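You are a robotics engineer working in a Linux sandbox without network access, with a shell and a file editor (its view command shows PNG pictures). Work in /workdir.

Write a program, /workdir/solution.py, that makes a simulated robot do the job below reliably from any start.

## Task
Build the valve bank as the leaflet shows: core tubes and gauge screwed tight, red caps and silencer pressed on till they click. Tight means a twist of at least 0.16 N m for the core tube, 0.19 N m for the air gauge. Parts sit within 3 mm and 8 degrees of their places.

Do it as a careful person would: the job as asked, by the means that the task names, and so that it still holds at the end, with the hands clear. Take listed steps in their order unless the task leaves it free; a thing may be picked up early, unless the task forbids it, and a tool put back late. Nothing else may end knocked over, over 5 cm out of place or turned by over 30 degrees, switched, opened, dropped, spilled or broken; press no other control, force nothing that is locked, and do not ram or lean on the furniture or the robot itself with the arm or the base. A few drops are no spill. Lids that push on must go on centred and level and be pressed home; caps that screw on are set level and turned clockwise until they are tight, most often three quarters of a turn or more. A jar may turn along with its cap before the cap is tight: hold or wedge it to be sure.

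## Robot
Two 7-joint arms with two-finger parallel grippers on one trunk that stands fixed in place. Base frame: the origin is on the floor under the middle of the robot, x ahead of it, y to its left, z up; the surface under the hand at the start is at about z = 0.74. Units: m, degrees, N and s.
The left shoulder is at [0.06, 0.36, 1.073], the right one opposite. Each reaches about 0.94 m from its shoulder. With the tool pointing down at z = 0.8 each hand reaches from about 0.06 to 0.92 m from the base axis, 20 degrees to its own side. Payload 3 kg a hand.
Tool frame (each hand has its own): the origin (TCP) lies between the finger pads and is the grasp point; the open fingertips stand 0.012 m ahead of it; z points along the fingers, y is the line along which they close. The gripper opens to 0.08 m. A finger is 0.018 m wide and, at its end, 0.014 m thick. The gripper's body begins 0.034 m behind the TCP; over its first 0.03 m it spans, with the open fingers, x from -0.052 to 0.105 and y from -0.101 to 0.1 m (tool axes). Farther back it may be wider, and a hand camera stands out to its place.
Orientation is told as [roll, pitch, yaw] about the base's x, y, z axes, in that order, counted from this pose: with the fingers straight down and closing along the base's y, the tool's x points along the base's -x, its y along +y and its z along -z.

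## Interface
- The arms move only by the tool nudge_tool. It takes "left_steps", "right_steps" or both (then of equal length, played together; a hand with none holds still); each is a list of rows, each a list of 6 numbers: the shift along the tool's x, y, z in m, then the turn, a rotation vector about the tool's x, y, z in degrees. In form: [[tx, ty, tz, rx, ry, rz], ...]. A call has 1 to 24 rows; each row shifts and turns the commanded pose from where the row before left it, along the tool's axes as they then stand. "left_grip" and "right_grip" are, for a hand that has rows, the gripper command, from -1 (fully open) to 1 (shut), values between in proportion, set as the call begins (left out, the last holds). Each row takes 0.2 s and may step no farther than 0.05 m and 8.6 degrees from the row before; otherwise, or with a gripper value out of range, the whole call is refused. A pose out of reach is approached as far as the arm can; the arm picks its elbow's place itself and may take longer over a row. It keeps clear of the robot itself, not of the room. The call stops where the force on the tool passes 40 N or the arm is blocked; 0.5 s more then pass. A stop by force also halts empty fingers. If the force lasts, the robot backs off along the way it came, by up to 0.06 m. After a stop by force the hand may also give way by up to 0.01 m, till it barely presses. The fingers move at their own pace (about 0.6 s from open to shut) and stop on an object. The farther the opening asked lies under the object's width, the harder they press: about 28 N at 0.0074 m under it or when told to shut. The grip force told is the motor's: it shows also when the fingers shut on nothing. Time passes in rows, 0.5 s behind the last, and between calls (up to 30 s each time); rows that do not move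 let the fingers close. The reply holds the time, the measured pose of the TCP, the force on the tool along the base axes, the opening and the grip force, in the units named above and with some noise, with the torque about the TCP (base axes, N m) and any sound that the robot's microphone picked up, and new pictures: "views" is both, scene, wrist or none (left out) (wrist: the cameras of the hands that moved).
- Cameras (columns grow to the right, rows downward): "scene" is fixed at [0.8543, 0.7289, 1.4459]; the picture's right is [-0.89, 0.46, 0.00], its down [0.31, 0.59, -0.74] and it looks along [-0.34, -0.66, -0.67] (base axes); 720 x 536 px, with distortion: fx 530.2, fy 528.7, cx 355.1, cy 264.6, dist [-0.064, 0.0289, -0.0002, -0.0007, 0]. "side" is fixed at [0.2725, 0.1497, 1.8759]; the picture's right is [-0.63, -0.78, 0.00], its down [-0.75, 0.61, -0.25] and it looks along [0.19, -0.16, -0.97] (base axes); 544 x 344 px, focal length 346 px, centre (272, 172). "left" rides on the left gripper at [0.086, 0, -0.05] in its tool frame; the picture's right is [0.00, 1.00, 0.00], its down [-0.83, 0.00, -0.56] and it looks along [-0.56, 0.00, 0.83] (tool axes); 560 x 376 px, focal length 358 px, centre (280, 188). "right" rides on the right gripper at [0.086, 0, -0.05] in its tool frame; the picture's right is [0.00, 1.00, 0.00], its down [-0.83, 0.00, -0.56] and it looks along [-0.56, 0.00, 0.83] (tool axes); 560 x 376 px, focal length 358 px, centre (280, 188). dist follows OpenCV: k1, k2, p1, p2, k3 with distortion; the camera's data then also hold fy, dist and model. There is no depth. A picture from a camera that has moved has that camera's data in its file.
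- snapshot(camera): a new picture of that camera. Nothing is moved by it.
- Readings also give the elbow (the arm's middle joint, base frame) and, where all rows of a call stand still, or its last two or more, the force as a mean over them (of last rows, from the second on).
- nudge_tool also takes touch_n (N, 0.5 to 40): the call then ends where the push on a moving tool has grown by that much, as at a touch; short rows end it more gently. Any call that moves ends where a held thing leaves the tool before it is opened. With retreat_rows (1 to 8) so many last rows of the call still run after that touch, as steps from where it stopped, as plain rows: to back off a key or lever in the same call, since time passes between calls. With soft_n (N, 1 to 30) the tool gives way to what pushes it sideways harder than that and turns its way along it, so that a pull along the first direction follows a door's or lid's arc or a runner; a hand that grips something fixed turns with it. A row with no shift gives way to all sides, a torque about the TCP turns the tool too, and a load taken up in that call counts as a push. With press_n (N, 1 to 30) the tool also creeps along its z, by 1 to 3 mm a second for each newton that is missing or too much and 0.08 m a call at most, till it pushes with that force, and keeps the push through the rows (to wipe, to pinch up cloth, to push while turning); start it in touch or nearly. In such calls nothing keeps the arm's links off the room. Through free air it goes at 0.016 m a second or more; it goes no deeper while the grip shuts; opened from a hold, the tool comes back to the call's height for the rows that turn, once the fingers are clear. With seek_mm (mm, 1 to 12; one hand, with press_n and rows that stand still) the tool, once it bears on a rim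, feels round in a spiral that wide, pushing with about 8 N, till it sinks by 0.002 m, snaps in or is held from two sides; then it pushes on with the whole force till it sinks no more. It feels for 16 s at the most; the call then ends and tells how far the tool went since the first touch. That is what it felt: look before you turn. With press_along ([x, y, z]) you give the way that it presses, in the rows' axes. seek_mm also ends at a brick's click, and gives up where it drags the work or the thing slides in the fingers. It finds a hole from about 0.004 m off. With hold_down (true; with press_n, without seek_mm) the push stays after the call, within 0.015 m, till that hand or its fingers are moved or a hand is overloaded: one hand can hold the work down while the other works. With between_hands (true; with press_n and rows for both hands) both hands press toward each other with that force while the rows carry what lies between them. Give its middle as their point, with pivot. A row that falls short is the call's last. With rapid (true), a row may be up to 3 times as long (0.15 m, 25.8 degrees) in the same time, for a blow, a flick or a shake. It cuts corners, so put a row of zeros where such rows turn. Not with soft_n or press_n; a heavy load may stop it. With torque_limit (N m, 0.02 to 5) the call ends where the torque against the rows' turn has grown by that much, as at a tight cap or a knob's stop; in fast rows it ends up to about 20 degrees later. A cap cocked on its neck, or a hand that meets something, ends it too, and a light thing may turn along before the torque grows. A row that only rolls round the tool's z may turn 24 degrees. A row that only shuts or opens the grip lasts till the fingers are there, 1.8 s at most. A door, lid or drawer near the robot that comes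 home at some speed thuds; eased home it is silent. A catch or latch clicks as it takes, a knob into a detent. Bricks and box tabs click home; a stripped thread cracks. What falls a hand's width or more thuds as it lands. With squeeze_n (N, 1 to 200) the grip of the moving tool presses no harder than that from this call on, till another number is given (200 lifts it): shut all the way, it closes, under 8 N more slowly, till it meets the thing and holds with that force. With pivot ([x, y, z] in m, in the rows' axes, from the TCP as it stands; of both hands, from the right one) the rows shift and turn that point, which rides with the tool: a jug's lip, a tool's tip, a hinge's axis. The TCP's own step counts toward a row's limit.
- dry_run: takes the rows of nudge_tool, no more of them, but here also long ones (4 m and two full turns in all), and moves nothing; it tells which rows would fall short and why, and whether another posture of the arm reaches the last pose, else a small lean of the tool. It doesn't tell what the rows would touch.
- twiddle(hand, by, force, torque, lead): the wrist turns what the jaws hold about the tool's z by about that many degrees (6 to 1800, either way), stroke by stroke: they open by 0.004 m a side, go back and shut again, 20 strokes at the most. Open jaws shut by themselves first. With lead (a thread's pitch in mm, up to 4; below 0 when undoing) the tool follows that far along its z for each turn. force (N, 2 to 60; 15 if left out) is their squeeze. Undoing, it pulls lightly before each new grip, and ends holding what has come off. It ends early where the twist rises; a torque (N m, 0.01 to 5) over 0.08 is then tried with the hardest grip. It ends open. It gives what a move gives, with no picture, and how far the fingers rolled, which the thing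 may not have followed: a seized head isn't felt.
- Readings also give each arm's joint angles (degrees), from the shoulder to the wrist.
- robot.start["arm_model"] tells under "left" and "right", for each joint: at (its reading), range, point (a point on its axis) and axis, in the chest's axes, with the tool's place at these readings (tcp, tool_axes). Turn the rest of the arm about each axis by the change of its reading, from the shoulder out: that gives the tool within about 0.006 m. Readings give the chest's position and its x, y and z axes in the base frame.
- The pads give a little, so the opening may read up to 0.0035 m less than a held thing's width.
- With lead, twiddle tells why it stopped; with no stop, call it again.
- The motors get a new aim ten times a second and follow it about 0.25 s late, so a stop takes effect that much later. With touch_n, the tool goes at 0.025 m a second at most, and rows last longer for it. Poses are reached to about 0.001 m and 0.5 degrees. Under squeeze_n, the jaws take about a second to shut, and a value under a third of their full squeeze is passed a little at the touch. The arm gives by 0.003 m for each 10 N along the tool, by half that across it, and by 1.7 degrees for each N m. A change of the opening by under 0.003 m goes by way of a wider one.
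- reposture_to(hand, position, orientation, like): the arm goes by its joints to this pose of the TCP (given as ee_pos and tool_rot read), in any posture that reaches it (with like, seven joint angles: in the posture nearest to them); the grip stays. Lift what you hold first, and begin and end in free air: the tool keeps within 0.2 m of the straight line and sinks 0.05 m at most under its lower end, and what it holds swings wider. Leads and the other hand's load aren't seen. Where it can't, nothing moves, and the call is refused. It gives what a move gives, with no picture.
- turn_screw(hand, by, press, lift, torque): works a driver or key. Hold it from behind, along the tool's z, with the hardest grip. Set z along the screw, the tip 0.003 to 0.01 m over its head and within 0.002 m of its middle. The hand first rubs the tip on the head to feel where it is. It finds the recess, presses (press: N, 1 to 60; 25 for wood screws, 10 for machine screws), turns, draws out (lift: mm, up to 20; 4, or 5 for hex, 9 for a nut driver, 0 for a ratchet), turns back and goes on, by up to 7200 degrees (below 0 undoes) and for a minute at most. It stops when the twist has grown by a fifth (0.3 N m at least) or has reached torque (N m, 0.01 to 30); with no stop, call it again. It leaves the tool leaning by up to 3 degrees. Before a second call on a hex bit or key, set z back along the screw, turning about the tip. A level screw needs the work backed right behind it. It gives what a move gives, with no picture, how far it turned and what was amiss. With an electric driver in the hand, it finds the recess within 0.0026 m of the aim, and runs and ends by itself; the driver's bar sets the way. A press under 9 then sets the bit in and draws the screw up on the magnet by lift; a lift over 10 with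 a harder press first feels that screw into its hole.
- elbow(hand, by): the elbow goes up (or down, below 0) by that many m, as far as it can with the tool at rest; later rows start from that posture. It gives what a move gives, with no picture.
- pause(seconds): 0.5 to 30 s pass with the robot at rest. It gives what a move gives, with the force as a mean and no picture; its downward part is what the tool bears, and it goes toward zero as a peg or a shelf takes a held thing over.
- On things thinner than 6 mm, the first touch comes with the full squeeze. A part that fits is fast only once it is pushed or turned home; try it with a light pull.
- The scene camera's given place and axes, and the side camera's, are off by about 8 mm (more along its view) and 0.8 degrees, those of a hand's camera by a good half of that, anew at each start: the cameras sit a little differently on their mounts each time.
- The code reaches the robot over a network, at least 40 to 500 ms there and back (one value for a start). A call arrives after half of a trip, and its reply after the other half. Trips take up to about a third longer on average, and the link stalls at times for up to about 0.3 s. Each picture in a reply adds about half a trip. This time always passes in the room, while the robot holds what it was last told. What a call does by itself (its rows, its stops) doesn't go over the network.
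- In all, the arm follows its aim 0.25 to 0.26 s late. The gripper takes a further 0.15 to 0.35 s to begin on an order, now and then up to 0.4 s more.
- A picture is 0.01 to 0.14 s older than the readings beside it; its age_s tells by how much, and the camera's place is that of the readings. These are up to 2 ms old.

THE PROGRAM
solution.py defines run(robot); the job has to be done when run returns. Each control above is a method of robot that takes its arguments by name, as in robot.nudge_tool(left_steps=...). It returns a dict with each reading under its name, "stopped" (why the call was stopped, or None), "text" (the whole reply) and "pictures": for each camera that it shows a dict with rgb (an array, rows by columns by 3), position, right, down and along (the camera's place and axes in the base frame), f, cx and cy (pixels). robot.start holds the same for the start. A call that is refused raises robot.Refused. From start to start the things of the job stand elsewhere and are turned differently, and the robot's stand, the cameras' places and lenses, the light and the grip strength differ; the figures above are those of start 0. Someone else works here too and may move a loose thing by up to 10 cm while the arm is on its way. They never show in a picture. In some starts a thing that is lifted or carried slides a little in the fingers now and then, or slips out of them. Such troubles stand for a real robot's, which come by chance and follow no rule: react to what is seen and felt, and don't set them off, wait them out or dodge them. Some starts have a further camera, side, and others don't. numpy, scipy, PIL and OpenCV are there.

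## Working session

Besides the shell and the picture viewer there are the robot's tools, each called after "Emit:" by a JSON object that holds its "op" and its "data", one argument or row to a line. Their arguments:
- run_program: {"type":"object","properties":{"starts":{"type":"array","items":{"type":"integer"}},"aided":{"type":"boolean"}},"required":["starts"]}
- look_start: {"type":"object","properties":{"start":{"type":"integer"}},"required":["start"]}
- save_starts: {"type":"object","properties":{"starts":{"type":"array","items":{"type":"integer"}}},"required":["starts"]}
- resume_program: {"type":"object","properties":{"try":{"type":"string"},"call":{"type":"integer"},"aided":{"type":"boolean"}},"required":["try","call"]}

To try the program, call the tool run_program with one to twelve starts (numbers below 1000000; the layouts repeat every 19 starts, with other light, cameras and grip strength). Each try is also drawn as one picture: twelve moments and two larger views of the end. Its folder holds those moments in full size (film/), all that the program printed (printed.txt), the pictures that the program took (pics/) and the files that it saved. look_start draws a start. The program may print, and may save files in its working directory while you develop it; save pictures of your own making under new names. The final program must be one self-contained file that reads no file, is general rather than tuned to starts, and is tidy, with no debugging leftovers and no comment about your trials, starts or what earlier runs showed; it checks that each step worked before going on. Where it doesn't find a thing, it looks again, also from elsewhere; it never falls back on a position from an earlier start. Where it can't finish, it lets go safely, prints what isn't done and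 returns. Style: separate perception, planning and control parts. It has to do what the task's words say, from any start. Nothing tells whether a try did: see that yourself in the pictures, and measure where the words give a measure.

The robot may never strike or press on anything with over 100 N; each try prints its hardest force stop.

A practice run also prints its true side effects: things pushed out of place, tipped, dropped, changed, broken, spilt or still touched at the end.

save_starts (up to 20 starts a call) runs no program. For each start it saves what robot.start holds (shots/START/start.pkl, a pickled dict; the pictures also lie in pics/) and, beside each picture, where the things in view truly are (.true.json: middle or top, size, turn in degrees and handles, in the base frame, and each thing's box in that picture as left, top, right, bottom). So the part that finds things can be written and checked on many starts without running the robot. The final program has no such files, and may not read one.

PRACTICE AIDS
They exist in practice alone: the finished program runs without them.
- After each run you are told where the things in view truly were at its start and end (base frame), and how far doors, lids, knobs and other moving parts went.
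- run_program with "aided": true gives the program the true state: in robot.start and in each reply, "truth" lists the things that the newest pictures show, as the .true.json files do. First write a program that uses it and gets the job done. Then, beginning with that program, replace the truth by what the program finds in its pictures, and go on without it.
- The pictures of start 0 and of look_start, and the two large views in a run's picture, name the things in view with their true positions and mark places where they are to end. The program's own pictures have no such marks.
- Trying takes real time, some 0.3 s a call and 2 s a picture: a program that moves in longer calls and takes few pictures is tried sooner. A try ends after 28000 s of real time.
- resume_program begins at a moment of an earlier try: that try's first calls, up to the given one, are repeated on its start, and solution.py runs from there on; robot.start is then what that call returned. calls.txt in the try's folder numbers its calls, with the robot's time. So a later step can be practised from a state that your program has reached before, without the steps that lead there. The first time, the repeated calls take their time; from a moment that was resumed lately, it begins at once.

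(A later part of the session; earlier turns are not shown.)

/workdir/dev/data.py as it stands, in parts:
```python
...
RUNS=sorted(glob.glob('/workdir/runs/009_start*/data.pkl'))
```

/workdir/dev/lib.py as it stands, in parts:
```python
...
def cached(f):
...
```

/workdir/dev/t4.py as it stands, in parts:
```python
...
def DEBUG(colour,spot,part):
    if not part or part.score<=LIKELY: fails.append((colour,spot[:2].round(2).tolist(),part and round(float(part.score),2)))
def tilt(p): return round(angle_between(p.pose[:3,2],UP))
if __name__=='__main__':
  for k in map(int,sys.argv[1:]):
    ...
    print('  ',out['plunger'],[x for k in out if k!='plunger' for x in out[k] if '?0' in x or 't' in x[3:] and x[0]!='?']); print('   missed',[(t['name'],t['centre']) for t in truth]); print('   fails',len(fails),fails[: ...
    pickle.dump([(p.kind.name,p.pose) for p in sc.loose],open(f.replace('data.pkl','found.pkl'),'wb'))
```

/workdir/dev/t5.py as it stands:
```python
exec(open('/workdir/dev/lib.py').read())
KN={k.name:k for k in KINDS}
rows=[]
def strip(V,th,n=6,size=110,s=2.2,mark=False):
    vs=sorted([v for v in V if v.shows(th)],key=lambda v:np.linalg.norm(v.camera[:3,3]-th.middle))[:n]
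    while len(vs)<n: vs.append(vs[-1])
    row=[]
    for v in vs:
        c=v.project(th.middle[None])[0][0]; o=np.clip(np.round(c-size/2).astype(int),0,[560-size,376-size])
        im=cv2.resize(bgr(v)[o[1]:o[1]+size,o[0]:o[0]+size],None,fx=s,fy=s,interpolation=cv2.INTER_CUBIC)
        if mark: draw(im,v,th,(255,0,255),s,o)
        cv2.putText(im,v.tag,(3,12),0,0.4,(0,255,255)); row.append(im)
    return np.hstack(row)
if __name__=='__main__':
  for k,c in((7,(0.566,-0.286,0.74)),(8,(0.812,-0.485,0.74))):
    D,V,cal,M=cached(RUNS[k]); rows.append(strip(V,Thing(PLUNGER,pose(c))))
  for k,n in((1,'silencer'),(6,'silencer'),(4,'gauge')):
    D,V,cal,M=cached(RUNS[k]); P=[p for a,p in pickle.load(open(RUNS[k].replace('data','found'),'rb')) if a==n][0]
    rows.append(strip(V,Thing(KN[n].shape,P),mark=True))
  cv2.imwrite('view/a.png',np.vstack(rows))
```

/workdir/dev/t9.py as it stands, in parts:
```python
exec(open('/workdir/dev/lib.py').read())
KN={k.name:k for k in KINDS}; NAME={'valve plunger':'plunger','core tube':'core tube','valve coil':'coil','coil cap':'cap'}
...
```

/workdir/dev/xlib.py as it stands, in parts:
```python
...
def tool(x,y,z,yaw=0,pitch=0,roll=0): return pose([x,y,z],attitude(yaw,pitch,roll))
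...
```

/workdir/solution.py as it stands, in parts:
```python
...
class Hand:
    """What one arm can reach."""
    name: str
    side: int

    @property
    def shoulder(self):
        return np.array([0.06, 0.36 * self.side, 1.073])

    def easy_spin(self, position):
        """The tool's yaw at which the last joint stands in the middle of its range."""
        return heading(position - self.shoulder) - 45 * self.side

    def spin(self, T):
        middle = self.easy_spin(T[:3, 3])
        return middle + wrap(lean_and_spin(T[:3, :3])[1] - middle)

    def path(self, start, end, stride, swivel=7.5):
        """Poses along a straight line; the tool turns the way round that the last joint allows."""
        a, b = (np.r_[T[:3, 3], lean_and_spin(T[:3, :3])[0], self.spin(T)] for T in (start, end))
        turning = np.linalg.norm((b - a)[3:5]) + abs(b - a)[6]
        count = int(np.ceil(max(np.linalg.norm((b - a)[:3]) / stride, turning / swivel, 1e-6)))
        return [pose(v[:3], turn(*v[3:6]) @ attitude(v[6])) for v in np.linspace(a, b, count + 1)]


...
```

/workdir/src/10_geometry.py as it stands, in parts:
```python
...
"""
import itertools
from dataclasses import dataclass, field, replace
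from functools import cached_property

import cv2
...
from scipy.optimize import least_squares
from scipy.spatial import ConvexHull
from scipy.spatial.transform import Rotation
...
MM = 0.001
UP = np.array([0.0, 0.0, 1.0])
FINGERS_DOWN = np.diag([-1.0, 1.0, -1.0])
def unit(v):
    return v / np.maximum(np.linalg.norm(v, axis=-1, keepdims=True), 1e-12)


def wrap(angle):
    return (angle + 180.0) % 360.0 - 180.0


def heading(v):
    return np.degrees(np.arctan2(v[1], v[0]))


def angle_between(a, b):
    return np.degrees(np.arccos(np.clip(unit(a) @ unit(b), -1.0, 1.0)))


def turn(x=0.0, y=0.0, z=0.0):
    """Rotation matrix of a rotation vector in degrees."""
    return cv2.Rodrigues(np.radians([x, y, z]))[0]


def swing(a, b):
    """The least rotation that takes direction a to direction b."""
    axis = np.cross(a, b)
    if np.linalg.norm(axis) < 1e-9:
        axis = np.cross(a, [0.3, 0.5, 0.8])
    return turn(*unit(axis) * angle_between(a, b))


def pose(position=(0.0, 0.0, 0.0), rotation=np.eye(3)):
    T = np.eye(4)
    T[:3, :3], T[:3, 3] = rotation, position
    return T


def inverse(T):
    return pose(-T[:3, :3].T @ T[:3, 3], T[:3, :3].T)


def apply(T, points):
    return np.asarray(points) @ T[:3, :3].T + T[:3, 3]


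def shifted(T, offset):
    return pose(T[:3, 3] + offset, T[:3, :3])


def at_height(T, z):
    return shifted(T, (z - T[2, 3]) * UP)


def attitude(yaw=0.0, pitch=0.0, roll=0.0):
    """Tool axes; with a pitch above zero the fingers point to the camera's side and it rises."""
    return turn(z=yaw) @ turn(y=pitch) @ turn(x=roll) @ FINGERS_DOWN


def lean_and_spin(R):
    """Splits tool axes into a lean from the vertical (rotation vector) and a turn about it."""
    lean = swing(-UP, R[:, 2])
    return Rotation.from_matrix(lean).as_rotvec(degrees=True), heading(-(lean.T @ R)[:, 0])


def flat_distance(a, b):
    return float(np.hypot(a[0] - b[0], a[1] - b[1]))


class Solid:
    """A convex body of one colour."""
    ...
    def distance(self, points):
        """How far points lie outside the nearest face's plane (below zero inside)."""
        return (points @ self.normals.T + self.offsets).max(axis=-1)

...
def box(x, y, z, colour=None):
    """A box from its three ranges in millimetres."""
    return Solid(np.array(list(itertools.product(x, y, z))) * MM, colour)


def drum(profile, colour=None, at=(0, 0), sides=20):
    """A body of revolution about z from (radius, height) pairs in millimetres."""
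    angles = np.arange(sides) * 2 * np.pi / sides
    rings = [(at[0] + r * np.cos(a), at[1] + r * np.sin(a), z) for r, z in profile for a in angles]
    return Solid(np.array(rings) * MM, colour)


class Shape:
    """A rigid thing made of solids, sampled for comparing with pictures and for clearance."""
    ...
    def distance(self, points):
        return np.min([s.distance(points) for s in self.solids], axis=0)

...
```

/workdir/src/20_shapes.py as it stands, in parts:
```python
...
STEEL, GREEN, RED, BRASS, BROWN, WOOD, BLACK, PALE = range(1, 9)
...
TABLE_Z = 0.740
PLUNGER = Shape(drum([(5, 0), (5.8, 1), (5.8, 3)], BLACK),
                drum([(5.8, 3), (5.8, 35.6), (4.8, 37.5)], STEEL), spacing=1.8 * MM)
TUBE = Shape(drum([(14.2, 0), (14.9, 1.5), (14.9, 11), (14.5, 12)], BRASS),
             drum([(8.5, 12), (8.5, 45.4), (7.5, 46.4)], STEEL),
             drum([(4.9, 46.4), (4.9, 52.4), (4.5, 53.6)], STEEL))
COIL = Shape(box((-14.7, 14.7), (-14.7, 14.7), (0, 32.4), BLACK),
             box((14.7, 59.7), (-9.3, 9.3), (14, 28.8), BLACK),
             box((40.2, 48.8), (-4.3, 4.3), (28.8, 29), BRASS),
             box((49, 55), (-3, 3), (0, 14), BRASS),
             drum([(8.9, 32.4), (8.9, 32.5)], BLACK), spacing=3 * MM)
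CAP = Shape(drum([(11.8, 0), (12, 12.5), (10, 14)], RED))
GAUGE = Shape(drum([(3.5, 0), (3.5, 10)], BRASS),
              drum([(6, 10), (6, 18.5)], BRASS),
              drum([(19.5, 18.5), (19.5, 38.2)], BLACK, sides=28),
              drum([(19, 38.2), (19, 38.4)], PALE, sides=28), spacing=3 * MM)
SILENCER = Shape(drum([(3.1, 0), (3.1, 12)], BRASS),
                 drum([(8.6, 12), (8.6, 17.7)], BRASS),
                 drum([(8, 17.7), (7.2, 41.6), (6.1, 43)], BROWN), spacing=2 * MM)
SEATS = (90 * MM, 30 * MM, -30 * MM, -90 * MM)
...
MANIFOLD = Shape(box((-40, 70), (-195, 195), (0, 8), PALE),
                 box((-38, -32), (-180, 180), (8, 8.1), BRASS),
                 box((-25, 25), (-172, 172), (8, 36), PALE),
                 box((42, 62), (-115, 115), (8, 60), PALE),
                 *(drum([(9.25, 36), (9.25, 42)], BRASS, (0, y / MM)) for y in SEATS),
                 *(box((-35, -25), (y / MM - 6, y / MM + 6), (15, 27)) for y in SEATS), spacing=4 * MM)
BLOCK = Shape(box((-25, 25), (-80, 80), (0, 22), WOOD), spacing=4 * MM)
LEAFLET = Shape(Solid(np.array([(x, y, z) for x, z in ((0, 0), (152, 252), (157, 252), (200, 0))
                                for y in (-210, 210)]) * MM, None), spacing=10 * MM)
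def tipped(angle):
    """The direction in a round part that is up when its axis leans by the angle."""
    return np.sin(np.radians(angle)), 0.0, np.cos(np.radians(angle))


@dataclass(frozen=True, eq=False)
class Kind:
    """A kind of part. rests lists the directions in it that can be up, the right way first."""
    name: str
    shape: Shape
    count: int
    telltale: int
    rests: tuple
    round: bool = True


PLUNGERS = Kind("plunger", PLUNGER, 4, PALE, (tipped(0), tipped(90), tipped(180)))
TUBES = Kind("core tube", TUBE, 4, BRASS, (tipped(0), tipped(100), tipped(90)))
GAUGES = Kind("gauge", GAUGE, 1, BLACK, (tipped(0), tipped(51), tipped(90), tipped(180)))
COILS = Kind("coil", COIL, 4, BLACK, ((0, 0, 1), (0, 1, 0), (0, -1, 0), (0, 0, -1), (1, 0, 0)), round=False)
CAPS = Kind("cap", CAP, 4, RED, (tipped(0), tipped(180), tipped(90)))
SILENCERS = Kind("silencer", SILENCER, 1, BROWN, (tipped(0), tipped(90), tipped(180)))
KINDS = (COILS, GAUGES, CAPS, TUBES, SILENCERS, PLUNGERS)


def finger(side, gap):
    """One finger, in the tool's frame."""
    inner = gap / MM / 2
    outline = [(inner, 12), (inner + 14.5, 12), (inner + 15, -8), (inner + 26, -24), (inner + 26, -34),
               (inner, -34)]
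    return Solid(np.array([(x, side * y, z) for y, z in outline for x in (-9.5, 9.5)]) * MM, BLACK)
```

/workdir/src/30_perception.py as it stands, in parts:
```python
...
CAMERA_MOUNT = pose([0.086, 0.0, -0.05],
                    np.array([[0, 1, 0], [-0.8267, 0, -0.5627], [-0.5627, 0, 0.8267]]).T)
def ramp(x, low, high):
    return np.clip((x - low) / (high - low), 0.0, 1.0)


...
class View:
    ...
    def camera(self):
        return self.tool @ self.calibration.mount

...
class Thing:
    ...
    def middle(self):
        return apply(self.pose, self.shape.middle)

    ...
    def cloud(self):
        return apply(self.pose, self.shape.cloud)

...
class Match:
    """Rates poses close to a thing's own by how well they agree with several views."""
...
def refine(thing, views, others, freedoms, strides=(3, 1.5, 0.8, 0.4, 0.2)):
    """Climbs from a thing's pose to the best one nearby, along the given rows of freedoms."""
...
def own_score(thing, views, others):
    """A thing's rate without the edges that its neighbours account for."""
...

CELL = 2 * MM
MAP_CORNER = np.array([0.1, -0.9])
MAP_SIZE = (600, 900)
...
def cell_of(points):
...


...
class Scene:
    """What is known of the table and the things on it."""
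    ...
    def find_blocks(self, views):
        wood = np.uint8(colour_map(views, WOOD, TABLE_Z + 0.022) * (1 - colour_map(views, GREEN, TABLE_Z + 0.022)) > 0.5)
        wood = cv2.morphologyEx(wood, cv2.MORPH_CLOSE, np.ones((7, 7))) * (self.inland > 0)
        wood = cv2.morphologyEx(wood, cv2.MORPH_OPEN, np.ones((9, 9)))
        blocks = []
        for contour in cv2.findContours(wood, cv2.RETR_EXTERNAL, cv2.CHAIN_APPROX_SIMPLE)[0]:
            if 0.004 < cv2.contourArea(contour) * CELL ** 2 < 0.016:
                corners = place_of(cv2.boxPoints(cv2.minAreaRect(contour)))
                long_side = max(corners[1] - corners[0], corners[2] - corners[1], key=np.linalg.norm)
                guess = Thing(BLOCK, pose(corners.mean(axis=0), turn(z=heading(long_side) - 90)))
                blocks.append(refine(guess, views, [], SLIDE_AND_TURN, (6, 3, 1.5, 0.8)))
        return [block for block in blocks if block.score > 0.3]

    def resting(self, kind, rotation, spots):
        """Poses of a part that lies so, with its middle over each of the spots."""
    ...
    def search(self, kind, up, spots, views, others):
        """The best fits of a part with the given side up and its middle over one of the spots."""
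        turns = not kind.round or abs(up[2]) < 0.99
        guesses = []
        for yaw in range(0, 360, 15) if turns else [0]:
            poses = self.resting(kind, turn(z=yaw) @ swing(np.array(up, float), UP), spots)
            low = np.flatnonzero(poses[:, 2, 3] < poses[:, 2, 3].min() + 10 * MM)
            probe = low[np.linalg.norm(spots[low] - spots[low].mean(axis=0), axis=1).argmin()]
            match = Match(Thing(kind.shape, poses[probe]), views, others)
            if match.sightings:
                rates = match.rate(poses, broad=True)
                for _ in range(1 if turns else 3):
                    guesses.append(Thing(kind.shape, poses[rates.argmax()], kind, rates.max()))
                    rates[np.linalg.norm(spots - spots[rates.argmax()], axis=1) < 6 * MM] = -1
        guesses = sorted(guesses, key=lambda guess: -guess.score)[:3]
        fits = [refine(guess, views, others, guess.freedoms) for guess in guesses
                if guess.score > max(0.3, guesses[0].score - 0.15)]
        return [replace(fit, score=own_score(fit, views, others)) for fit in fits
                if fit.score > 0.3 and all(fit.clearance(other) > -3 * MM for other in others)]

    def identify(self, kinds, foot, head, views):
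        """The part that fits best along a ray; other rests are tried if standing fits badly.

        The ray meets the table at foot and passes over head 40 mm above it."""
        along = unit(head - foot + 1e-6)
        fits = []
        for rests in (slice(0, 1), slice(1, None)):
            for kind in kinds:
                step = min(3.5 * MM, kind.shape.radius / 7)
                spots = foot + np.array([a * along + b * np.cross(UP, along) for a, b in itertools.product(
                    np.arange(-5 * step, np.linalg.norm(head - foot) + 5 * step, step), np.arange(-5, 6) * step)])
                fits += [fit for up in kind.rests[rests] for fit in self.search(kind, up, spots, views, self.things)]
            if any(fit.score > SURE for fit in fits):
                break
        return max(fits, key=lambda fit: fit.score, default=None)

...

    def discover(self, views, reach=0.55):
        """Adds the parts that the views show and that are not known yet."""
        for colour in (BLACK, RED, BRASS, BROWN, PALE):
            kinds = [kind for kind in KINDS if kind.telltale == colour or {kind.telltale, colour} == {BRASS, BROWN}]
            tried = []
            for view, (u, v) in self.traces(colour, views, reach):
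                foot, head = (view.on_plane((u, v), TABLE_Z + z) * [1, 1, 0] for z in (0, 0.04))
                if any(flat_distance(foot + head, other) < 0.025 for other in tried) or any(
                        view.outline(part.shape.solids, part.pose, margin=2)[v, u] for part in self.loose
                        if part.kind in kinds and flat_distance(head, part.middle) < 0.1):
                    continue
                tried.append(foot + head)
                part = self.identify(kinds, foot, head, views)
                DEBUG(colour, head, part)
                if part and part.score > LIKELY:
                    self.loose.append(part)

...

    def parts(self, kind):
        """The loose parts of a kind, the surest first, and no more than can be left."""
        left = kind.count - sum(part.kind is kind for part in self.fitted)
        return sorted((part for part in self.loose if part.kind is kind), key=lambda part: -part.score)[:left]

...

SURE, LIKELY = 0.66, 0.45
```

```bash
cd /workdir; python - <<'E'
p='src/20_shapes.py'; s=open(p).read()
a=s.index('@dataclass(frozen=True, eq=False)\nclass Kind'); b=s.index('def finger')
s=s[:a]+'''@dataclass(frozen=True, eq=False)
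class Kind:
    """A kind of part. Heights on the manifold are those of the part's foot above the table."""
    name: str
    shape: Shape
    telltale: int           # the colour that gives it away
    rests: tuple            # the directions in it that can be up, the most useful first
    lean: float             # how far off a rest it may be let go; 0 if it topples too easily
    holds: tuple            # the heights on its axis at which the pads may take it, the best first
    width: float            # between the pads
    seats: tuple            # its places along the manifold
    mouth: float            # the height at which it first meets its seat
    home: float             # the height at which it is fitted
    twist: float = 0.0      # the torque that counts as tight, if it is screwed
    clicks: bool = False
    round: bool = True


PLUNGERS = Kind("plunger", PLUNGER, PALE, (tipped(0), tipped(90), tipped(180)), lean=6,
                holds=(0.030, 0.033, 0.036), width=0.012, seats=SEATS, mouth=0.042, home=0.028)
TUBES = Kind("core tube", TUBE, BRASS, (tipped(0), tipped(100), tipped(90)), lean=18,
             holds=(0.029, 0.036), width=0.017, seats=SEATS, mouth=0.066, home=0.036, twist=0.16)
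GAUGES = Kind("air gauge", GAUGE, BLACK, (tipped(0), tipped(51), tipped(90), tipped(180)), lean=0,
              holds=(0.028, 0.033), width=0.041, seats=(-0.15,), mouth=0.036, home=0.029, twist=0.19)
COILS = Kind("coil", COIL, BLACK, ((0, 0, 1), (1, 0, 0), (0, 1, 0), (0, -1, 0), (0, 0, -1)), lean=12,
             holds=(0.018, 0.024), width=0.030, seats=SEATS, mouth=0.091, home=0.048, round=False)
CAPS = Kind("cap", CAP, RED, (tipped(0), tipped(90), tipped(180)), lean=18,
            holds=(0.0075, 0.011), width=0.024, seats=SEATS, mouth=0.091, home=0.083, clicks=True)
SILENCERS = Kind("silencer", SILENCER, BROWN, (tipped(0), tipped(93), tipped(180)), lean=0,
                 holds=(0.037, 0.031), width=0.015, seats=(0.15,), mouth=0.036, home=0.024, clicks=True)
STEPS = (PLUNGERS, TUBES, GAUGES, COILS, CAPS, SILENCERS)


'''+s[b:]
open(p,'w').write(s)

p='src/30_perception.py'; s=open(p).read()
s=s.replace("for kind in KINDS if","for kind in STEPS if")
s=s.replace("SURE, LIKELY = 0.66, 0.45\n","").replace("CELL = 2 * MM\n","SURE, LIKELY, POSSIBLE = 0.66, 0.45, 0.3\nCELL = 2 * MM\n")
s=s.replace('''    def identify(self, kinds, foot, head, views):''','''    def identify(self, kinds, foot, head, views, others):''').replace("self.search(kind, up, spots, views, self.things)]\n            if any","self.search(kind, up, spots, views, others)]\n            if any")
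s=s.replace("self.identify(kinds, foot, head, views)\n                DEBUG(colour, head, part)\n                if part and part.score > LIKELY:","self.identify(kinds, foot, head, views, self.things)\n                if part and part.score > least:")
s=s.replace("def discover(self, views, reach=0.55):","def discover(self, views, reach=0.55, least=LIKELY):")
a=s.index('    def parts(self')
s=s[:a]+'''    def review(self, part, views):
        """Brings a loose part in line with new views, and forgets it if they show that it is gone."""
        others = self.others(part)
        fit = refine(part, views, others, part.freedoms)
        fit.score = own_score(fit, views, others)
        if flat_distance(fit.middle, part.middle) > 4 * MM and fit.score < LIKELY:
            fit.score = 0.0
        if fit.score < SURE:
            spot = part.middle * [1, 1, 0]
            fit = max(filter(None, [fit, self.identify([part.kind], spot, spot, views, others)]), key=BY_SCORE)
        part.pose, part.score = fit.pose, fit.score
        if part.score < POSSIBLE:
            self.loose.remove(part)

    def update(self, views, reach):
        """Reviews the loose parts that the views show well, and adds those that are new."""
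        for part in list(self.loose):
            near = [view for view in views if np.linalg.norm(view.camera[:3, 3] - part.middle) < reach]
            if sum(s.share for s in Match(part, near, self.others(part)).sightings) > 1.2:
                self.review(part, near)
        self.discover(views, reach)

    def others(self, thing):
        return [other for other in self.things if other is not thing]

    def seats(self, kind):
        """The poses at which parts of a kind are still missing, from left to right."""
        seats = [self.manifold.pose @ pose((0, y, kind.home)) for y in kind.seats]
        return [seat for seat in seats if not any(
            part.kind is kind and flat_distance(part.pose[:, 3], seat[:, 3]) < 0.01 for part in self.fitted)]

    def parts(self, kind):
        """The surest loose parts of a kind, no more than are needed."""
        parts = sorted((part for part in self.loose if part.kind is kind), key=BY_SCORE, reverse=True)
        return parts[:len(self.seats(kind))]

    def lacks(self, kind):
        return len(self.parts(kind)) < len(self.seats(kind))


def pose_in_hand(load, view):
    """Where a held part is in the tool's frame: as it was taken, unless the view shows otherwise."""
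    expected = Thing(load.shape, view.tool @ load.pose, load.kind)
    x, y, z = view.tool[:3, :3].T
    freedoms = np.array([[*z, 0, 0, 0], [*x, 0, 0, 0], [0, 0, 0, *y]])
    if load.kind.round and load.pose[2, 2] < -0.999 and abs(load.pose[0, 3]) < 1 * MM:
        freedoms = freedoms[:1]
    fits = [refine(replace(expected, pose=shifted(expected.pose, slide * z)), [view], [], freedoms)
            for slide in (0, 0.006, 0.012)]
    best = max(fits, key=BY_SCORE)
    gain = best.score - own_score(expected, [view], [])
    return inverse(view.tool) @ best.pose if best.score > LIKELY and gain > 0.3 else load.pose
'''
s=s.replace("key=lambda fit: fit.score","key=BY_SCORE").replace("sorted(guesses, key=lambda guess: -guess.score)","sorted(guesses, key=BY_SCORE, reverse=True)")
s=s.replace("SURE, LIKELY, POSSIBLE = 0.66, 0.45, 0.3\n","SURE, LIKELY, POSSIBLE = 0.66, 0.45, 0.3\nBY_SCORE = attrgetter(\"score\")\n")
s=s.replace("max(0.3, guesses[0].score","max(POSSIBLE, guesses[0].score").replace("if fit.score > 0.3 and all","if fit.score > POSSIBLE and all").replace("if block.score > 0.3","if block.score > POSSIBLE")
open(p,'w').write(s)
p='src/10_geometry.py'; s=open(p).read()
s=s.replace("import itertools\n","import heapq\nimport itertools\n").replace("from functools import cached_property\n","from functools import cache, cached_property\nfrom operator import attrgetter\n")
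s=s.replace('''def attitude(''','''def backed(T, distance):
    """A tool pose drawn back along the fingers."""
    return shifted(T, -distance * T[:3, 2])


def attitude(''')
open(p,'w').write(s)
E
cat > src/40_planning.py <<'E'


# ======================================================================================
# Planning
# ======================================================================================

PAD = 6 * MM        # from the TCP to the middle of the pads' hold
HOVER = 0.06        # how far the hand stays back for its last look
PITCH_RANGE = (-26, 69)
HAND_BODY = Shape(Solid(np.array([(x, y, z) for y in (-101, 101) for x, z in (
                      (35, -34), (-40, -34), (-52, -46), (-52, -150), (35, -150))]) * MM, None),
                  box((0, 106), (-30, 30), (-150, -35)),
                  drum([(60, -280), (60, -100)], sides=10))
WRIST = Shape(drum([(45, -65), (70, -30), (70, 30), (45, 65)], sides=8))


@cache
def fingers(opening):
    return Shape(finger(-1, opening), finger(1, opening))


@dataclass(frozen=True)
class Hand:
    """What one arm can reach."""
    name: str
    side: int

    @property
    def shoulder(self):
        return np.array([0.06, 0.36 * self.side, 1.073])

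    @property
    def parked(self):
        return pose((0.33, 0.52 * self.side, 1.05), attitude())

    def wrist(self, T):
        inward, along = (self.shoulder - T[:3, 3]) * [1, 1, 0], T[:3, 2]
        return T[:3, 3] - 0.207 * along + 0.088 * unit(inward - (inward @ along) * along)

    def easy_spin(self, T):
        """The tool's yaw at which the last joint stands in the middle of its range."""
        return heading(T[:3, 3] - self.shoulder) - 45 * self.side

    def spin(self, T):
        return self.easy_spin(T) + wrap(lean_and_spin(T[:3, :3])[1] - self.easy_spin(T))

    def strain(self, T, spin=0):
        """How awkward a pose is, given the best turn of the last joint; infinite if out of reach."""
        stretch = np.linalg.norm(self.wrist(T) - self.shoulder)
        if stretch > 0.705:
            return np.inf
        turned = self.spin(T) - self.easy_spin(T)
        return 3 * ramp(stretch, 0.62, 0.705) + ((turned - spin) / 100) ** 2 if abs(turned) < 148 else np.inf

    def path(self, start, end, stride, swivel=7.5):
        """Poses along a straight line; the tool turns the way round that the last joint allows."""
        a, b = (np.r_[T[:3, 3], lean_and_spin(T[:3, :3])[0], self.spin(T)] for T in (start, end))
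        turning = np.linalg.norm((b - a)[3:5]) + abs(b - a)[6]
        count = int(np.ceil(max(np.linalg.norm((b - a)[:3]) / stride, turning / swivel, 1e-6)))
        return [pose(v[:3], turn(*v[3:6]) @ attitude(v[6])) for v in np.linspace(a, b, count + 1)]


HANDS = (Hand("left", 1), Hand("right", -1))


class Obstacles:
    """The table, the wall behind it and the things on it, as something to keep clear of."""

    def __init__(self, scene, without=None):
        points = np.vstack([thing.cloud for thing in scene.others(without)])
        self.points, self.wall = points[points[:, 2] > TABLE_Z + 2 * MM], scene.far_edge

    def clearance(self, shape, T, floor=TABLE_Z):
        """How far a shape stays from all of it, counted up to 30 mm."""
        corners = apply(T, shape.corners)
        low, high = corners.min(axis=0), corners.max(axis=0)
        least = min(low[2] - floor, self.wall - high[0], 0.03)
        if least < 0:
            return least
        near = self.points[((self.points > low - least) & (self.points < high + least)).all(axis=1)]
        return shape.distance(apply(inverse(T), near)).min(initial=least)

    def body_room(self, hand, T):
        room = self.clearance(HAND_BODY, T) - 2 * MM
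        return room if room < 0 else min(room, self.clearance(WRIST, pose(hand.wrist(T))))

    def squeeze_in(self, hand, T, width):
        """The best opening for the fingers around something that wide, with its cost."""
        body, options = self.body_room(hand, T), [(np.inf, None)]
        for cost, spare in ((0.0, 0.016), (0.7, 0.009), (2.0, 0.005)) if body > 0 else ():
            opening = round(width + spare, 3)
            room = min(body + 2 * MM, self.clearance(fingers(opening), T, floor=TABLE_Z - 5 * MM))
            if room > 0.3 * MM:
                options.append((cost + 6 * ramp(room, 5 * MM, 0), opening))
            if room > 5 * MM:
                break
        return min(options, key=lambda option: option[0])

    def route(self, hand, start, end, opening, load=None):
        """The corners of the lowest way that passes well over everything; None if there is none."""
        def free(T):
            carried = [(fingers(round(opening, 3)), T)] + ([(load.shape, T @ load.pose)] if load else [])
            return (all(self.clearance(*body, floor=TABLE_Z + 0.05) > 0.016 for body in carried)
                    and self.clearance(HAND_BODY, T, floor=TABLE_Z + 0.05) > 0.012 and self.body_room(hand, T) > 0.01)

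        inward = pose((0.45, (start[1, 3] + end[1, 3]) / 2, 1), attitude())
        for via, z in itertools.product(([], [inward]), np.arange(max(start[2, 3], end[2, 3]), 1.13, 0.012)):
            corners = [at_height(T, z) for T in (start, *via, end)]
            if all(free(T) for a, b in itertools.pairwise(corners) for T in hand.path(a, b, 0.02, swivel=12)):
                return [*corners, end]
        return None

    def viewpoints(self, spot, distance=0.24):
        """Up to three hand poses that show a spot of the table from different sides."""
        options = []
        for hand, yaw, pitch, farther in itertools.product(HANDS, range(0, 360, 30), (0, 20, -15), (0, 0.1)):
            R = attitude(yaw, pitch)
            T = pose([*spot[:2], TABLE_Z + 0.02] - R @ apply(CAMERA_MOUNT, (0, 0, distance + farther)), R)
            cost = hand.strain(T) + abs(pitch) / 15 + 20 * farther + 2 * (hand.side * spot[1] < 0)
            if cost < np.inf and T[0, 3] > 0.28 and min(self.body_room(hand, T), self.clearance(fingers(0.08), T)) > 0.02:
                options.append((cost, hand, yaw, T))
        chosen = []
        for option in sorted(options, key=lambda option: option[0]):
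            if all(abs(wrap(option[2] - other[2])) > 70 for other in chosen):
                chosen.append(option)
        return [(hand, T) for _, hand, _, T in chosen[:3]]


@dataclass
class Move:
    """One hand takes a part at pick and lets go at place, which leaves the part at result."""
    hand: Hand
    part: Thing
    pick: np.ndarray
    opening: float
    place: np.ndarray
    release: float
    result: np.ndarray
    seated: bool
    cost: float


def is_upright(part):
    return part.pose[2, 2] > 0.99


def rest_of(part):
    """The number, in its kind's list, of the rest that a part is nearest to."""
    up = part.pose[2, :3]
    if part.kind.round:
        up = np.array([np.hypot(up[0], up[1]), 0, up[2]])
    return int(np.argmax(np.array(part.kind.rests) @ up))


def width_between(kind, held):
    """How wide a part is between the pads, given its pose in the tool's frame."""
    return kind.width if abs(held[1, 2]) < 0.5 else np.ptp(kind.shape.corners[:, 2])


def pitches_for(kind, held, up):
    """The tool's pitches at which a held part has the given side up."""
    if kind.round:
        axis, tilt = np.degrees(np.arctan2(held[0, 2], -held[2, 2])), angle_between(np.array(up), UP)
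        return {round(wrap(axis + side * tilt), 3) for side in (-1, 1)}
    x, y, z = held[:3, :3] @ up
    return {round(np.degrees(np.arctan2(x, -z)), 3)} if abs(y) < 0.2 else set()


class Planner:
    """Finds the next move for a part: onto its seat, or to the table so that it gets there later."""

    def __init__(self, scene, part):
        self.scene, self.part, self.kind = scene, part, part.kind
        self.obstacles = Obstacles(scene, without=part)

    @cached_property
    def free_spots(self):
        """Open places of the table, those between the arms first."""
        grid = np.array(list(itertools.product(np.arange(0.37, 0.72, 0.02), np.arange(-0.44, 0.45, 0.02), [TABLE_Z])))
        grid = grid[self.scene.inland[cell_of(grid)] > 0.05]
        room = KDTree(self.obstacles.points[:, :2]).query(grid[:, :2])[0]
        cost = abs(grid[:, 1]) + 0.5 * abs(grid[:, 0] - 0.43) + 3 * np.maximum(0.09 - room, 0)
        spots = []
        for k in cost.argsort():
            if room[k] > 0.055 and all(flat_distance(grid[k], spot) > 0.07 for spot in spots):
                spots.append(grid[k])
        return spots[:10]

    def grasps(self, part):
        """Cost, hand and tool pose of the ways to close the fingers on a part."""
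        kind, foot = self.kind, part.cloud[:, 2].min()
        if kind.round and abs(part.pose[2, 2]) > 0.99:
            yaws = range(0, 360, 10)
        else:
            _, y, z = part.pose[:3, :3].T
            closing = np.cross(UP, z) if kind.round else y if abs(y[2]) < 0.5 else z
            yaws = [heading(closing) - 90, heading(closing) + 90]
        holds = kind.holds if part.pose[2, 2] > -0.99 else [kind.shape.middle[2]]
        for hand, yaw, pitch in itertools.product(HANDS, yaws, (0, -15, -22, -25, 15, 25, 35, 45, 50)):
            R = attitude(yaw, pitch)
            strain = hand.strain(pose(apply(part.pose, (0, 0, holds[0])) - PAD * R[:, 2], R))
            for (rank, hold), aside in itertools.product(enumerate(holds), (0, 4 * MM, -4 * MM) * int(strain < np.inf)):
                T = pose(apply(part.pose, (0, 0, hold)) - R @ (aside, 0, PAD), R)
                tips = apply(T, [(-9.5 * MM, 0, 12 * MM), (9.5 * MM, 0, 12 * MM)])[:, 2].min()
                T = shifted(T, max(foot + 1.5 * MM - tips, 0) * UP)
                if self.spares(part, T):
                    yield strain + rank + 3 * bool(aside) + abs(pitch) / 12, hand, pitch, T

    @staticmethod
    def spares(part, T):
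        """Whether the hand's body keeps off the part that it takes."""
        return HAND_BODY.distance(apply(inverse(T) @ part.pose, part.shape.corners)).min() > 2 * MM

    def placings(self, hand, held, pitch, seat, up):
        """Cost, tool pose and part's pose of the ways to put down a part that was taken at a pitch."""
        kind = self.kind
        for exact in pitches_for(kind, held, up):
            lean = 0 if seat is not None or abs(exact - pitch) < 30 else kind.lean or 18
            for short in {0, lean / 2, lean}:
                tilt = exact - np.sign(exact - pitch) * short
                if not PITCH_RANGE[0] < tilt < PITCH_RANGE[1]:
                    continue
                yaws = range(0, 360, 30 if seat is None else 15)
                if seat is not None and not kind.round:
                    yaws = [heading(seat[:, 0]) - heading(attitude(0, tilt) @ held[:3, 0])]
                for yaw, (rank, spot) in itertools.product(yaws, enumerate(self.free_spots if seat is None else [seat])):
                    R = attitude(yaw, tilt) @ held[:3, :3]
                    result = self.scene.resting(kind, R, spot[None])[0] if seat is None else pose(seat[:3, 3], R)
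                    place = result @ inverse(held)
                    wound_back = 130 if seat is not None and kind.twist and tilt == 0 else 0
                    yield hand.strain(place, wound_back) + 0.4 * rank + short / 3 + abs(tilt) / 30, place, result

    def moves(self, part, seat=None, up=UP, axial=False, useful=lambda result: True):
        """The moves that put a part on a seat, or else on the table with a side up, the cheapest first."""
        order, placed = itertools.count(), {}
        queue = [(cost, next(order), grasp) for cost, *grasp in self.grasps(part) if not (axial and grasp[1])]
        heapq.heapify(queue)
        while queue:
            cost, _, entry = heapq.heappop(queue)
            if isinstance(entry, Move):
                yield entry
                continue
            hand, pitch, pick = entry
            held = inverse(pick) @ part.pose
            width = width_between(self.kind, held)
            key = (hand, *(held[:3, 2:] if self.kind.round else held).round(4).flat)
            if placed.get(key, True):
                crowding, opening = self.obstacles.squeeze_in(hand, pick, width)
                if opening and key not in placed:
                    placed[key] = self.best_placing(hand, width, self.placings(hand, held, pitch, seat, up), useful)
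                if opening and placed[key]:
                    price, place, release = placed[key]
                    move = Move(hand, part, pick, opening, place, release, place @ held, seat is not None,
                                cost + crowding + price)
                    heapq.heappush(queue, (move.cost, next(order), move))

    def best_placing(self, hand, width, placings, useful):
        best = (np.inf, None, None)
        for cost, place, result in sorted(placings, key=lambda placing: placing[0]):
            if cost >= best[0]:
                break
            crowding, release = self.obstacles.squeeze_in(hand, place, width)
            if cost + crowding < best[0] and useful(result):
                best = (cost + crowding, place, release)
        return best if best[0] < np.inf else None

    def advances(self, part, seat):
        """Series of moves that bring a part onto its seat or to a better rest, the best series first."""
        kind, rank = self.kind, rest_of(part)
        if rank == 0:
            yield self.moves(part, seat, axial=True)
        if not kind.lean:
            yield self.moves(part, seat)
        for up in kind.rests[0 if kind.lean else 2:rank]:
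            yield self.moves(part, up=np.array(up, float))

    def shifts(self, seat=None):
        """Moves that keep the part's rest and bring it to an open place, from where it can advance."""
        known = {}

        def useful(result):
            key = tuple(result[:3, 2:].round(2).flat) + (() if self.kind.round else tuple(result[:3, 0].round(1)))
            if key not in known:
                series = self.advances(replace(self.part, pose=result), seat)
                known[key] = seat is None or any(itertools.chain.from_iterable(series))
            return known[key]

        return self.moves(self.part, up=np.array(self.kind.rests[rest_of(self.part)], float), useful=useful)


def next_moves(scene, kind):
    """The moves worth trying for the next part of a kind, the best first."""
    def best_of(series):
        return itertools.islice(heapq.merge(*series, key=attrgetter("cost")), 16)

    parts = sorted(scene.parts(kind), key=lambda part: -part.middle[1])
    pairs = [(Planner(scene, part), seat) for part, seat in zip(parts, scene.seats(kind))]
    yield from best_of(next(planner.advances(planner.part, seat)) for planner, seat in pairs if is_upright(planner.part))
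    for planner, seat in pairs:
        for series in itertools.islice(planner.advances(planner.part, seat), int(is_upright(planner.part)), None):
            yield from best_of([series])
    for planner, seat in pairs:
        yield from best_of([planner.shifts(seat)])
        yield from best_of([planner.moves(planner.part, seat)])
    for part in parts:
        for neighbour in sorted(scene.loose, key=part.clearance):
            if neighbour is not part and part.clearance(neighbour) < 0.05:
                yield from best_of([Planner(scene, neighbour).shifts()])
E
sed -i 's/^from scipy.spatial import ConvexHull/from scipy.spatial import ConvexHull, KDTree/' src/10_geometry.py
cat > dev/p1.py <<'E'
exec(open('/workdir/dev/lib.py').read())
import time
KN={k.name:k for k in STEPS}; KN['gauge']=GAUGES
def scene_of(k):
    f=RUNS[k]; c=f.replace('data.pkl','scene.pkl')
    if not os.path.exists(c):
        D,V,cal,M=cached(f); sc=Scene(M,[v for v in V if v.tag=='survey']); pickle.dump((M,sc.inland,sc.far_edge,sc.heights,[t.pose for t in sc.leaflets],[t.pose for t in sc.blocks]),open(c,'wb'))
    M,inl,far,hs,L,B=pickle.load(open(c,'rb')); sc=Scene.__new__(Scene); sc.manifold=Thing(MANIFOLD,M); sc.inland,sc.far_edge,sc.heights=inl,far,hs
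    sc.leaflets=[Thing(LEAFLET,p) for p in L]; sc.blocks=[Thing(BLOCK,p) for p in B]; sc.fitted=[]
    sc.loose=[Thing(KN[n].shape,P,KN[n],1) for n,P in pickle.load(open(f.replace('data','found'),'rb'))]
    return sc
def ypr(T):
    R=T[:3,:3]@FINGERS_DOWN; y,p,r=Rotation.from_matrix(R).as_euler('ZYX',degrees=True); return '%.3f %.3f %.3f y%d p%d'%(*T[:3,3],round(y),round(p))
def simulate(sc,verbose=False):
    t0=time.time(); at={h:h.parked for h in HANDS}; n=0
    for kind in STEPS:
        for i in range(12):
            if not sc.seats(kind): break
            t=time.time(); m=next(next_moves(sc,kind),None); dt=time.time()-t
            if m is None: print('  STUCK',kind.name,[p.middle.round(3) for p in sc.parts(kind)],round(dt)); return
            ob=Obstacles(sc); r1=ob.route(m.hand,at[m.hand],backed(m.pick,HOVER),m.opening); sc.loose.remove(m.part)
            load=Thing(m.part.shape,inverse(m.pick)@m.part.pose,m.part.kind)
            r2=Obstacles(sc).route(m.hand,m.pick,shifted(m.place,(0.02+(kind.mouth-kind.home)*m.seated)*UP),kind.width,load); at[m.hand]=backed(m.place,HOVER); n+=1
            if verbose or not m.seated or m.cost>7 or dt>4 or not r1 or not r2: print('  ',m.part.kind.name,rest_of(m.part),m.hand.name,ypr(m.pick),m.opening,'->',ypr(m.place),m.release,m.seated,'c%.1f t%.1f'%(m.cost,dt),r1 and (len(r1),round(r1[0][2,3],2)),r2 and (len(r2),round(r2[0][2,3],2)))
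            if m.seated: sc.fitted.append(Thing(kind.shape,m.result,kind))
            else: sc.loose.append(settled(sc,Thing(m.part.shape,m.result,m.part.kind,1)))
    print('  moves',n,'time',round(time.time()-t0))
def settled(sc,part):
    up=np.array(part.kind.rests[rest_of(part)],float); now=part.pose[2,:3]
    if part.kind.round: up=turn(z=heading(now))@up
    return replace(part,pose=sc.resting(part.kind,swing(part.pose[:3,:3]@up,UP)@part.pose[:3,:3],part.middle[None])[0])
if __name__=='__main__':
    for k in map(int,sys.argv[1:]): print(RUNS[k][-16:-9]); simulate(scene_of(k),k==0)
E
sed -i 's/KINDS/STEPS/' dev/t4.py dev/t5.py dev/t9.py
(python dev/p1.py 0 1 2 3 > /tmp/a.txt 2>&1 & python dev/p1.py 4 5 6 7 8 > /tmp/b.txt 2>&1; wait); cat /tmp/a.txt /tmp/b.txt | sed 's/np.float64//g'
```

```text
start19
   plunger 0 right 0.458 -0.181 0.776 y70 p0 0.028 -> 0.568 -0.050 0.804 y75 p0 0.028 True c0.0 t4.1 (3, (1.05)) (3, (0.85))
   plunger 0 left 0.545 0.445 0.776 y-40 p0 0.028 -> 0.568 0.070 0.804 y-75 p0 0.028 True c0.0 t2.7 (3, (1.05)) (3, (0.85))
   plunger 0 right 0.477 -0.382 0.776 y30 p0 0.028 -> 0.568 -0.110 0.804 y75 p0 0.028 True c0.0 t2.5 (3, (0.86)) (3, (0.85))
   plunger 0 left 0.451 0.152 0.776 y-50 p0 0.028 -> 0.568 0.010 0.804 y-75 p0 0.028 True c0.1 t1.4 (3, (0.86)) (3, (0.85))
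   core tube 0 right 0.403 0.150 0.775 y100 p0 0.033 -> 0.568 0.010 0.811 y-150 p0 0.033 True c0.0 t2.9 (3, (0.86)) (3, (0.86))
   core tube 0 left 0.672 0.435 0.775 y-40 p0 0.033 -> 0.568 0.070 0.811 y60 p0 0.033 True c0.0 t1.4 (3, (0.86)) (3, (0.86))
   core tube 0 right 0.711 -0.169 0.775 y50 p0 0.033 -> 0.568 -0.050 0.811 y-150 p0 0.033 True c0.0 t1.1 (3, (0.87)) (3, (0.86))
   core tube 0 right 0.801 -0.415 0.775 y40 p0 0.033 -> 0.568 -0.110 0.811 y-165 p0 0.033 True c1.5 t0.5 (3, (0.87)) (3, (0.86))
   air gauge 0 right 0.625 -0.168 0.782 y150 p0 0.057 -> 0.568 -0.170 0.803 y-150 p0 0.057 True c3.0 t1.7 (3, (0.87)) (3, (0.85))
   coil 0 left 0.427 0.088 0.764 y-57 p0 0.046 -> 0.568 0.070 0.812 y0 p0 0.046 True c0.6 t0.6 (3, (0.87)) (3, (0.88))
   coil 0 right 0.420 -0.066 0.770 y13 p0 0.046 -> 0.568 -0.110 0.818 y0 p0 0.039 True c2.7 t0.4 (3, (0.86)) (3, (0.88))
   coil 0 left 0.694 0.045 0.770 y18 p0 0.046 -> 0.568 0.010 0.818 y-180 p0 0.039 True c3.8 t0.2 (3, (0.87)) (3, (0.88))
  STUCK coil [array([ 0.676, -0.043,  0.756])] 3
start21
   plunger 0 left 0.474 0.003 0.776 y-90 p0 0.028 -> 0.568 0.070 0.804 y-75 p0 0.028 True c0.0 t5.5 (3, (1.05)) (3, (0.85))
   plunger 0 right 0.461 -0.034 0.776 y50 p0 0.028 -> 0.568 0.010 0.804 y75 p0 0.028 True c0.1 t4.3 (3, (1.05)) (3, (0.85))
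   coil 0 right 0.701 -0.038 0.770 y103 p0 0.046 -> 0.572 -0.050 0.818 y180 p0 0.039 True c9.5 t0.1 (3, (0.88)) (3, (0.88))
  moves 18 time 33
start24
   plunger 0 right 0.441 -0.138 0.776 y80 p0 0.028 -> 0.568 -0.050 0.804 y75 p0 0.028 True c0.0 t7.3 (3, (1.05)) (3, (0.85))
   plunger 0 right 0.476 -0.428 0.776 y40 p0 0.028 -> 0.568 -0.110 0.804 y75 p0 0.028 True c0.0 t6.4 (3, (0.86)) (3, (0.85))
   plunger 0 left 0.496 0.197 0.776 y-80 p0 0.028 -> 0.568 0.070 0.804 y-75 p0 0.028 True c0.0 t4.5 (3, (1.05)) (3, (0.85))
  moves 18 time 42
start27
   plunger 0 left 0.456 0.057 0.776 y-80 p0 0.028 -> 0.568 0.050 0.804 y-75 p0 0.028 True c0.0 t7.8 (3, (1.05)) (3, (0.85))
   plunger 0 right 0.484 0.110 0.776 y90 p0 0.028 -> 0.568 0.110 0.804 y90 p0 0.028 True c0.0 t7.8 (3, (1.05)) (3, (0.85))
   plunger 0 left 0.688 0.281 0.776 y-50 p0 0.028 -> 0.568 0.170 0.804 y-60 p0 0.028 True c0.0 t5.6 (3, (0.86)) (3, (0.86))
   plunger 0 right 0.608 -0.040 0.790 y60 p0 0.028 -> 0.568 -0.010 0.810 y75 p0 0.028 True c5.6 t4.8 (3, (0.86)) (3, (0.87))
   cap 0 left 0.443 0.005 0.753 y-90 p0 0.04 -> 0.568 -0.010 0.836 y-90 p0 0.04 True c0.0 t4.4 (3, (0.87)) (3, (0.86))
   cap 0 right 0.716 0.028 0.753 y160 p0 0.04 -> 0.568 0.054 0.836 y90 p0 0.04 True c7.8 t1.9 (3, (0.88)) (3, (0.86))
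  moves 18 time 51
start29
   plunger 0 right 0.874 -0.233 0.776 y20 p-15 0.028 -> 0.429 -0.001 0.776 y60 p-15 0.028 False c4.7 t2.1 (3, (1.05)) (3, (0.84))
   plunger 0 right 0.855 -0.404 0.776 y10 p-15 0.028 -> 0.429 -0.001 0.776 y60 p-15 0.028 False c3.7 t2.5 (3, (0.83)) (3, (0.86))
   air gauge 2 right 0.437 -0.108 0.765 y-9 p-25 0.057 -> 0.669 -0.125 0.805 y-75 p65 0.057 True c8.0 t3.7 (3, (0.87)) (3, (0.84))
   coil 0 right 0.792 -0.130 0.764 y106 p-22 0.046 -> 0.430 -0.025 0.764 y90 p-22 0.046 False c5.3 t1.5 (3, (0.87)) (3, (0.88))
   coil 0 right 0.587 -0.152 0.770 y81 p-15 0.046 -> 0.430 0.021 0.770 y90 p-15 0.046 False c3.6 t1.4 (3, (0.83)) (3, (0.84))
  STUCK coil [array([ 0.792, -0.004,  0.756])] 0
start32
   plunger 1 left 0.721 0.391 0.754 y-85 p0 0.028 -> 0.430 -0.011 0.753 y-90 p0 0.028 False c0.2 t4.7 (3, (0.86)) (3, (0.83))
   plunger 1 right 0.430 -0.013 0.756 y90 p-22 0.028 -> 0.425 0.008 0.773 y120 p65 0.028 False c5.1 t3.7 (3, (0.86)) (3, (0.85))
   coil 0 right 0.670 -0.159 0.770 y56 p-15 0.046 -> 0.430 -0.024 0.770 y90 p-15 0.046 False c3.5 t0.3 (3, (0.88)) (3, (0.86))
  moves 21 time 34
start34
   plunger 0 left 0.705 0.153 0.776 y-70 p0 0.028 -> 0.568 0.020 0.804 y-75 p0 0.028 True c0.0 t7.7 (3, (1.05)) (3, (0.85))
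   plunger 0 right 0.764 -0.397 0.776 y40 p0 0.028 -> 0.568 -0.160 0.804 y60 p0 0.028 True c0.1 t7.6 (3, (1.05)) (3, (0.85))
   plunger 0 right 0.505 -0.023 0.776 y20 p0 0.028 -> 0.568 -0.040 0.804 y75 p0 0.028 True c0.4 t7.0 (3, (0.86)) (3, (0.85))
   plunger 0 right 0.537 -0.173 0.790 y70 p0 0.028 -> 0.568 -0.100 0.810 y75 p0 0.028 True c5.6 t5.6 (3, (0.86)) (3, (0.87))
   coil 0 right 0.691 -0.214 0.770 y112 p-22 0.046 -> 0.430 0.020 0.770 y90 p-22 0.046 False c3.9 t1.0 (3, (0.88)) (3, (0.89))
  moves 19 time 47
start36
   core tube 0 left 0.891 0.398 0.775 y-10 p-22 0.033 -> 0.410 0.002 0.775 y-90 p-22 0.033 False c5.1 t2.6 (3, (0.87)) (3, (0.84))
   core tube 0 right 0.892 -0.344 0.775 y10 p-15 0.033 -> 0.410 -0.002 0.775 y90 p-15 0.033 False c4.9 t2.3 (3, (0.87)) (3, (0.84))
   coil 0 right 0.814 -0.026 0.765 y-172 p15 0.046 -> 0.410 -0.025 0.765 y90 p15 0.046 False c9.2 t0.9 (3, (0.88)) (3, (0.88))
   cap 0 right 0.843 -0.152 0.756 y30 p-15 0.04 -> 0.430 -0.002 0.756 y90 p-15 0.04 False c4.3 t1.5 (3, (0.9)) (3, (0.87))
  moves 22 time 33
start37
   core tube 0 right 0.892 -0.396 0.775 y10 p-22 0.033 -> 0.430 -0.002 0.775 y90 p-22 0.033 False c5.1 t1.6 (3, (0.87)) (3, (0.89))
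  STUCK coil [array([ 0.703, -0.08 ,  0.756])] 1
```

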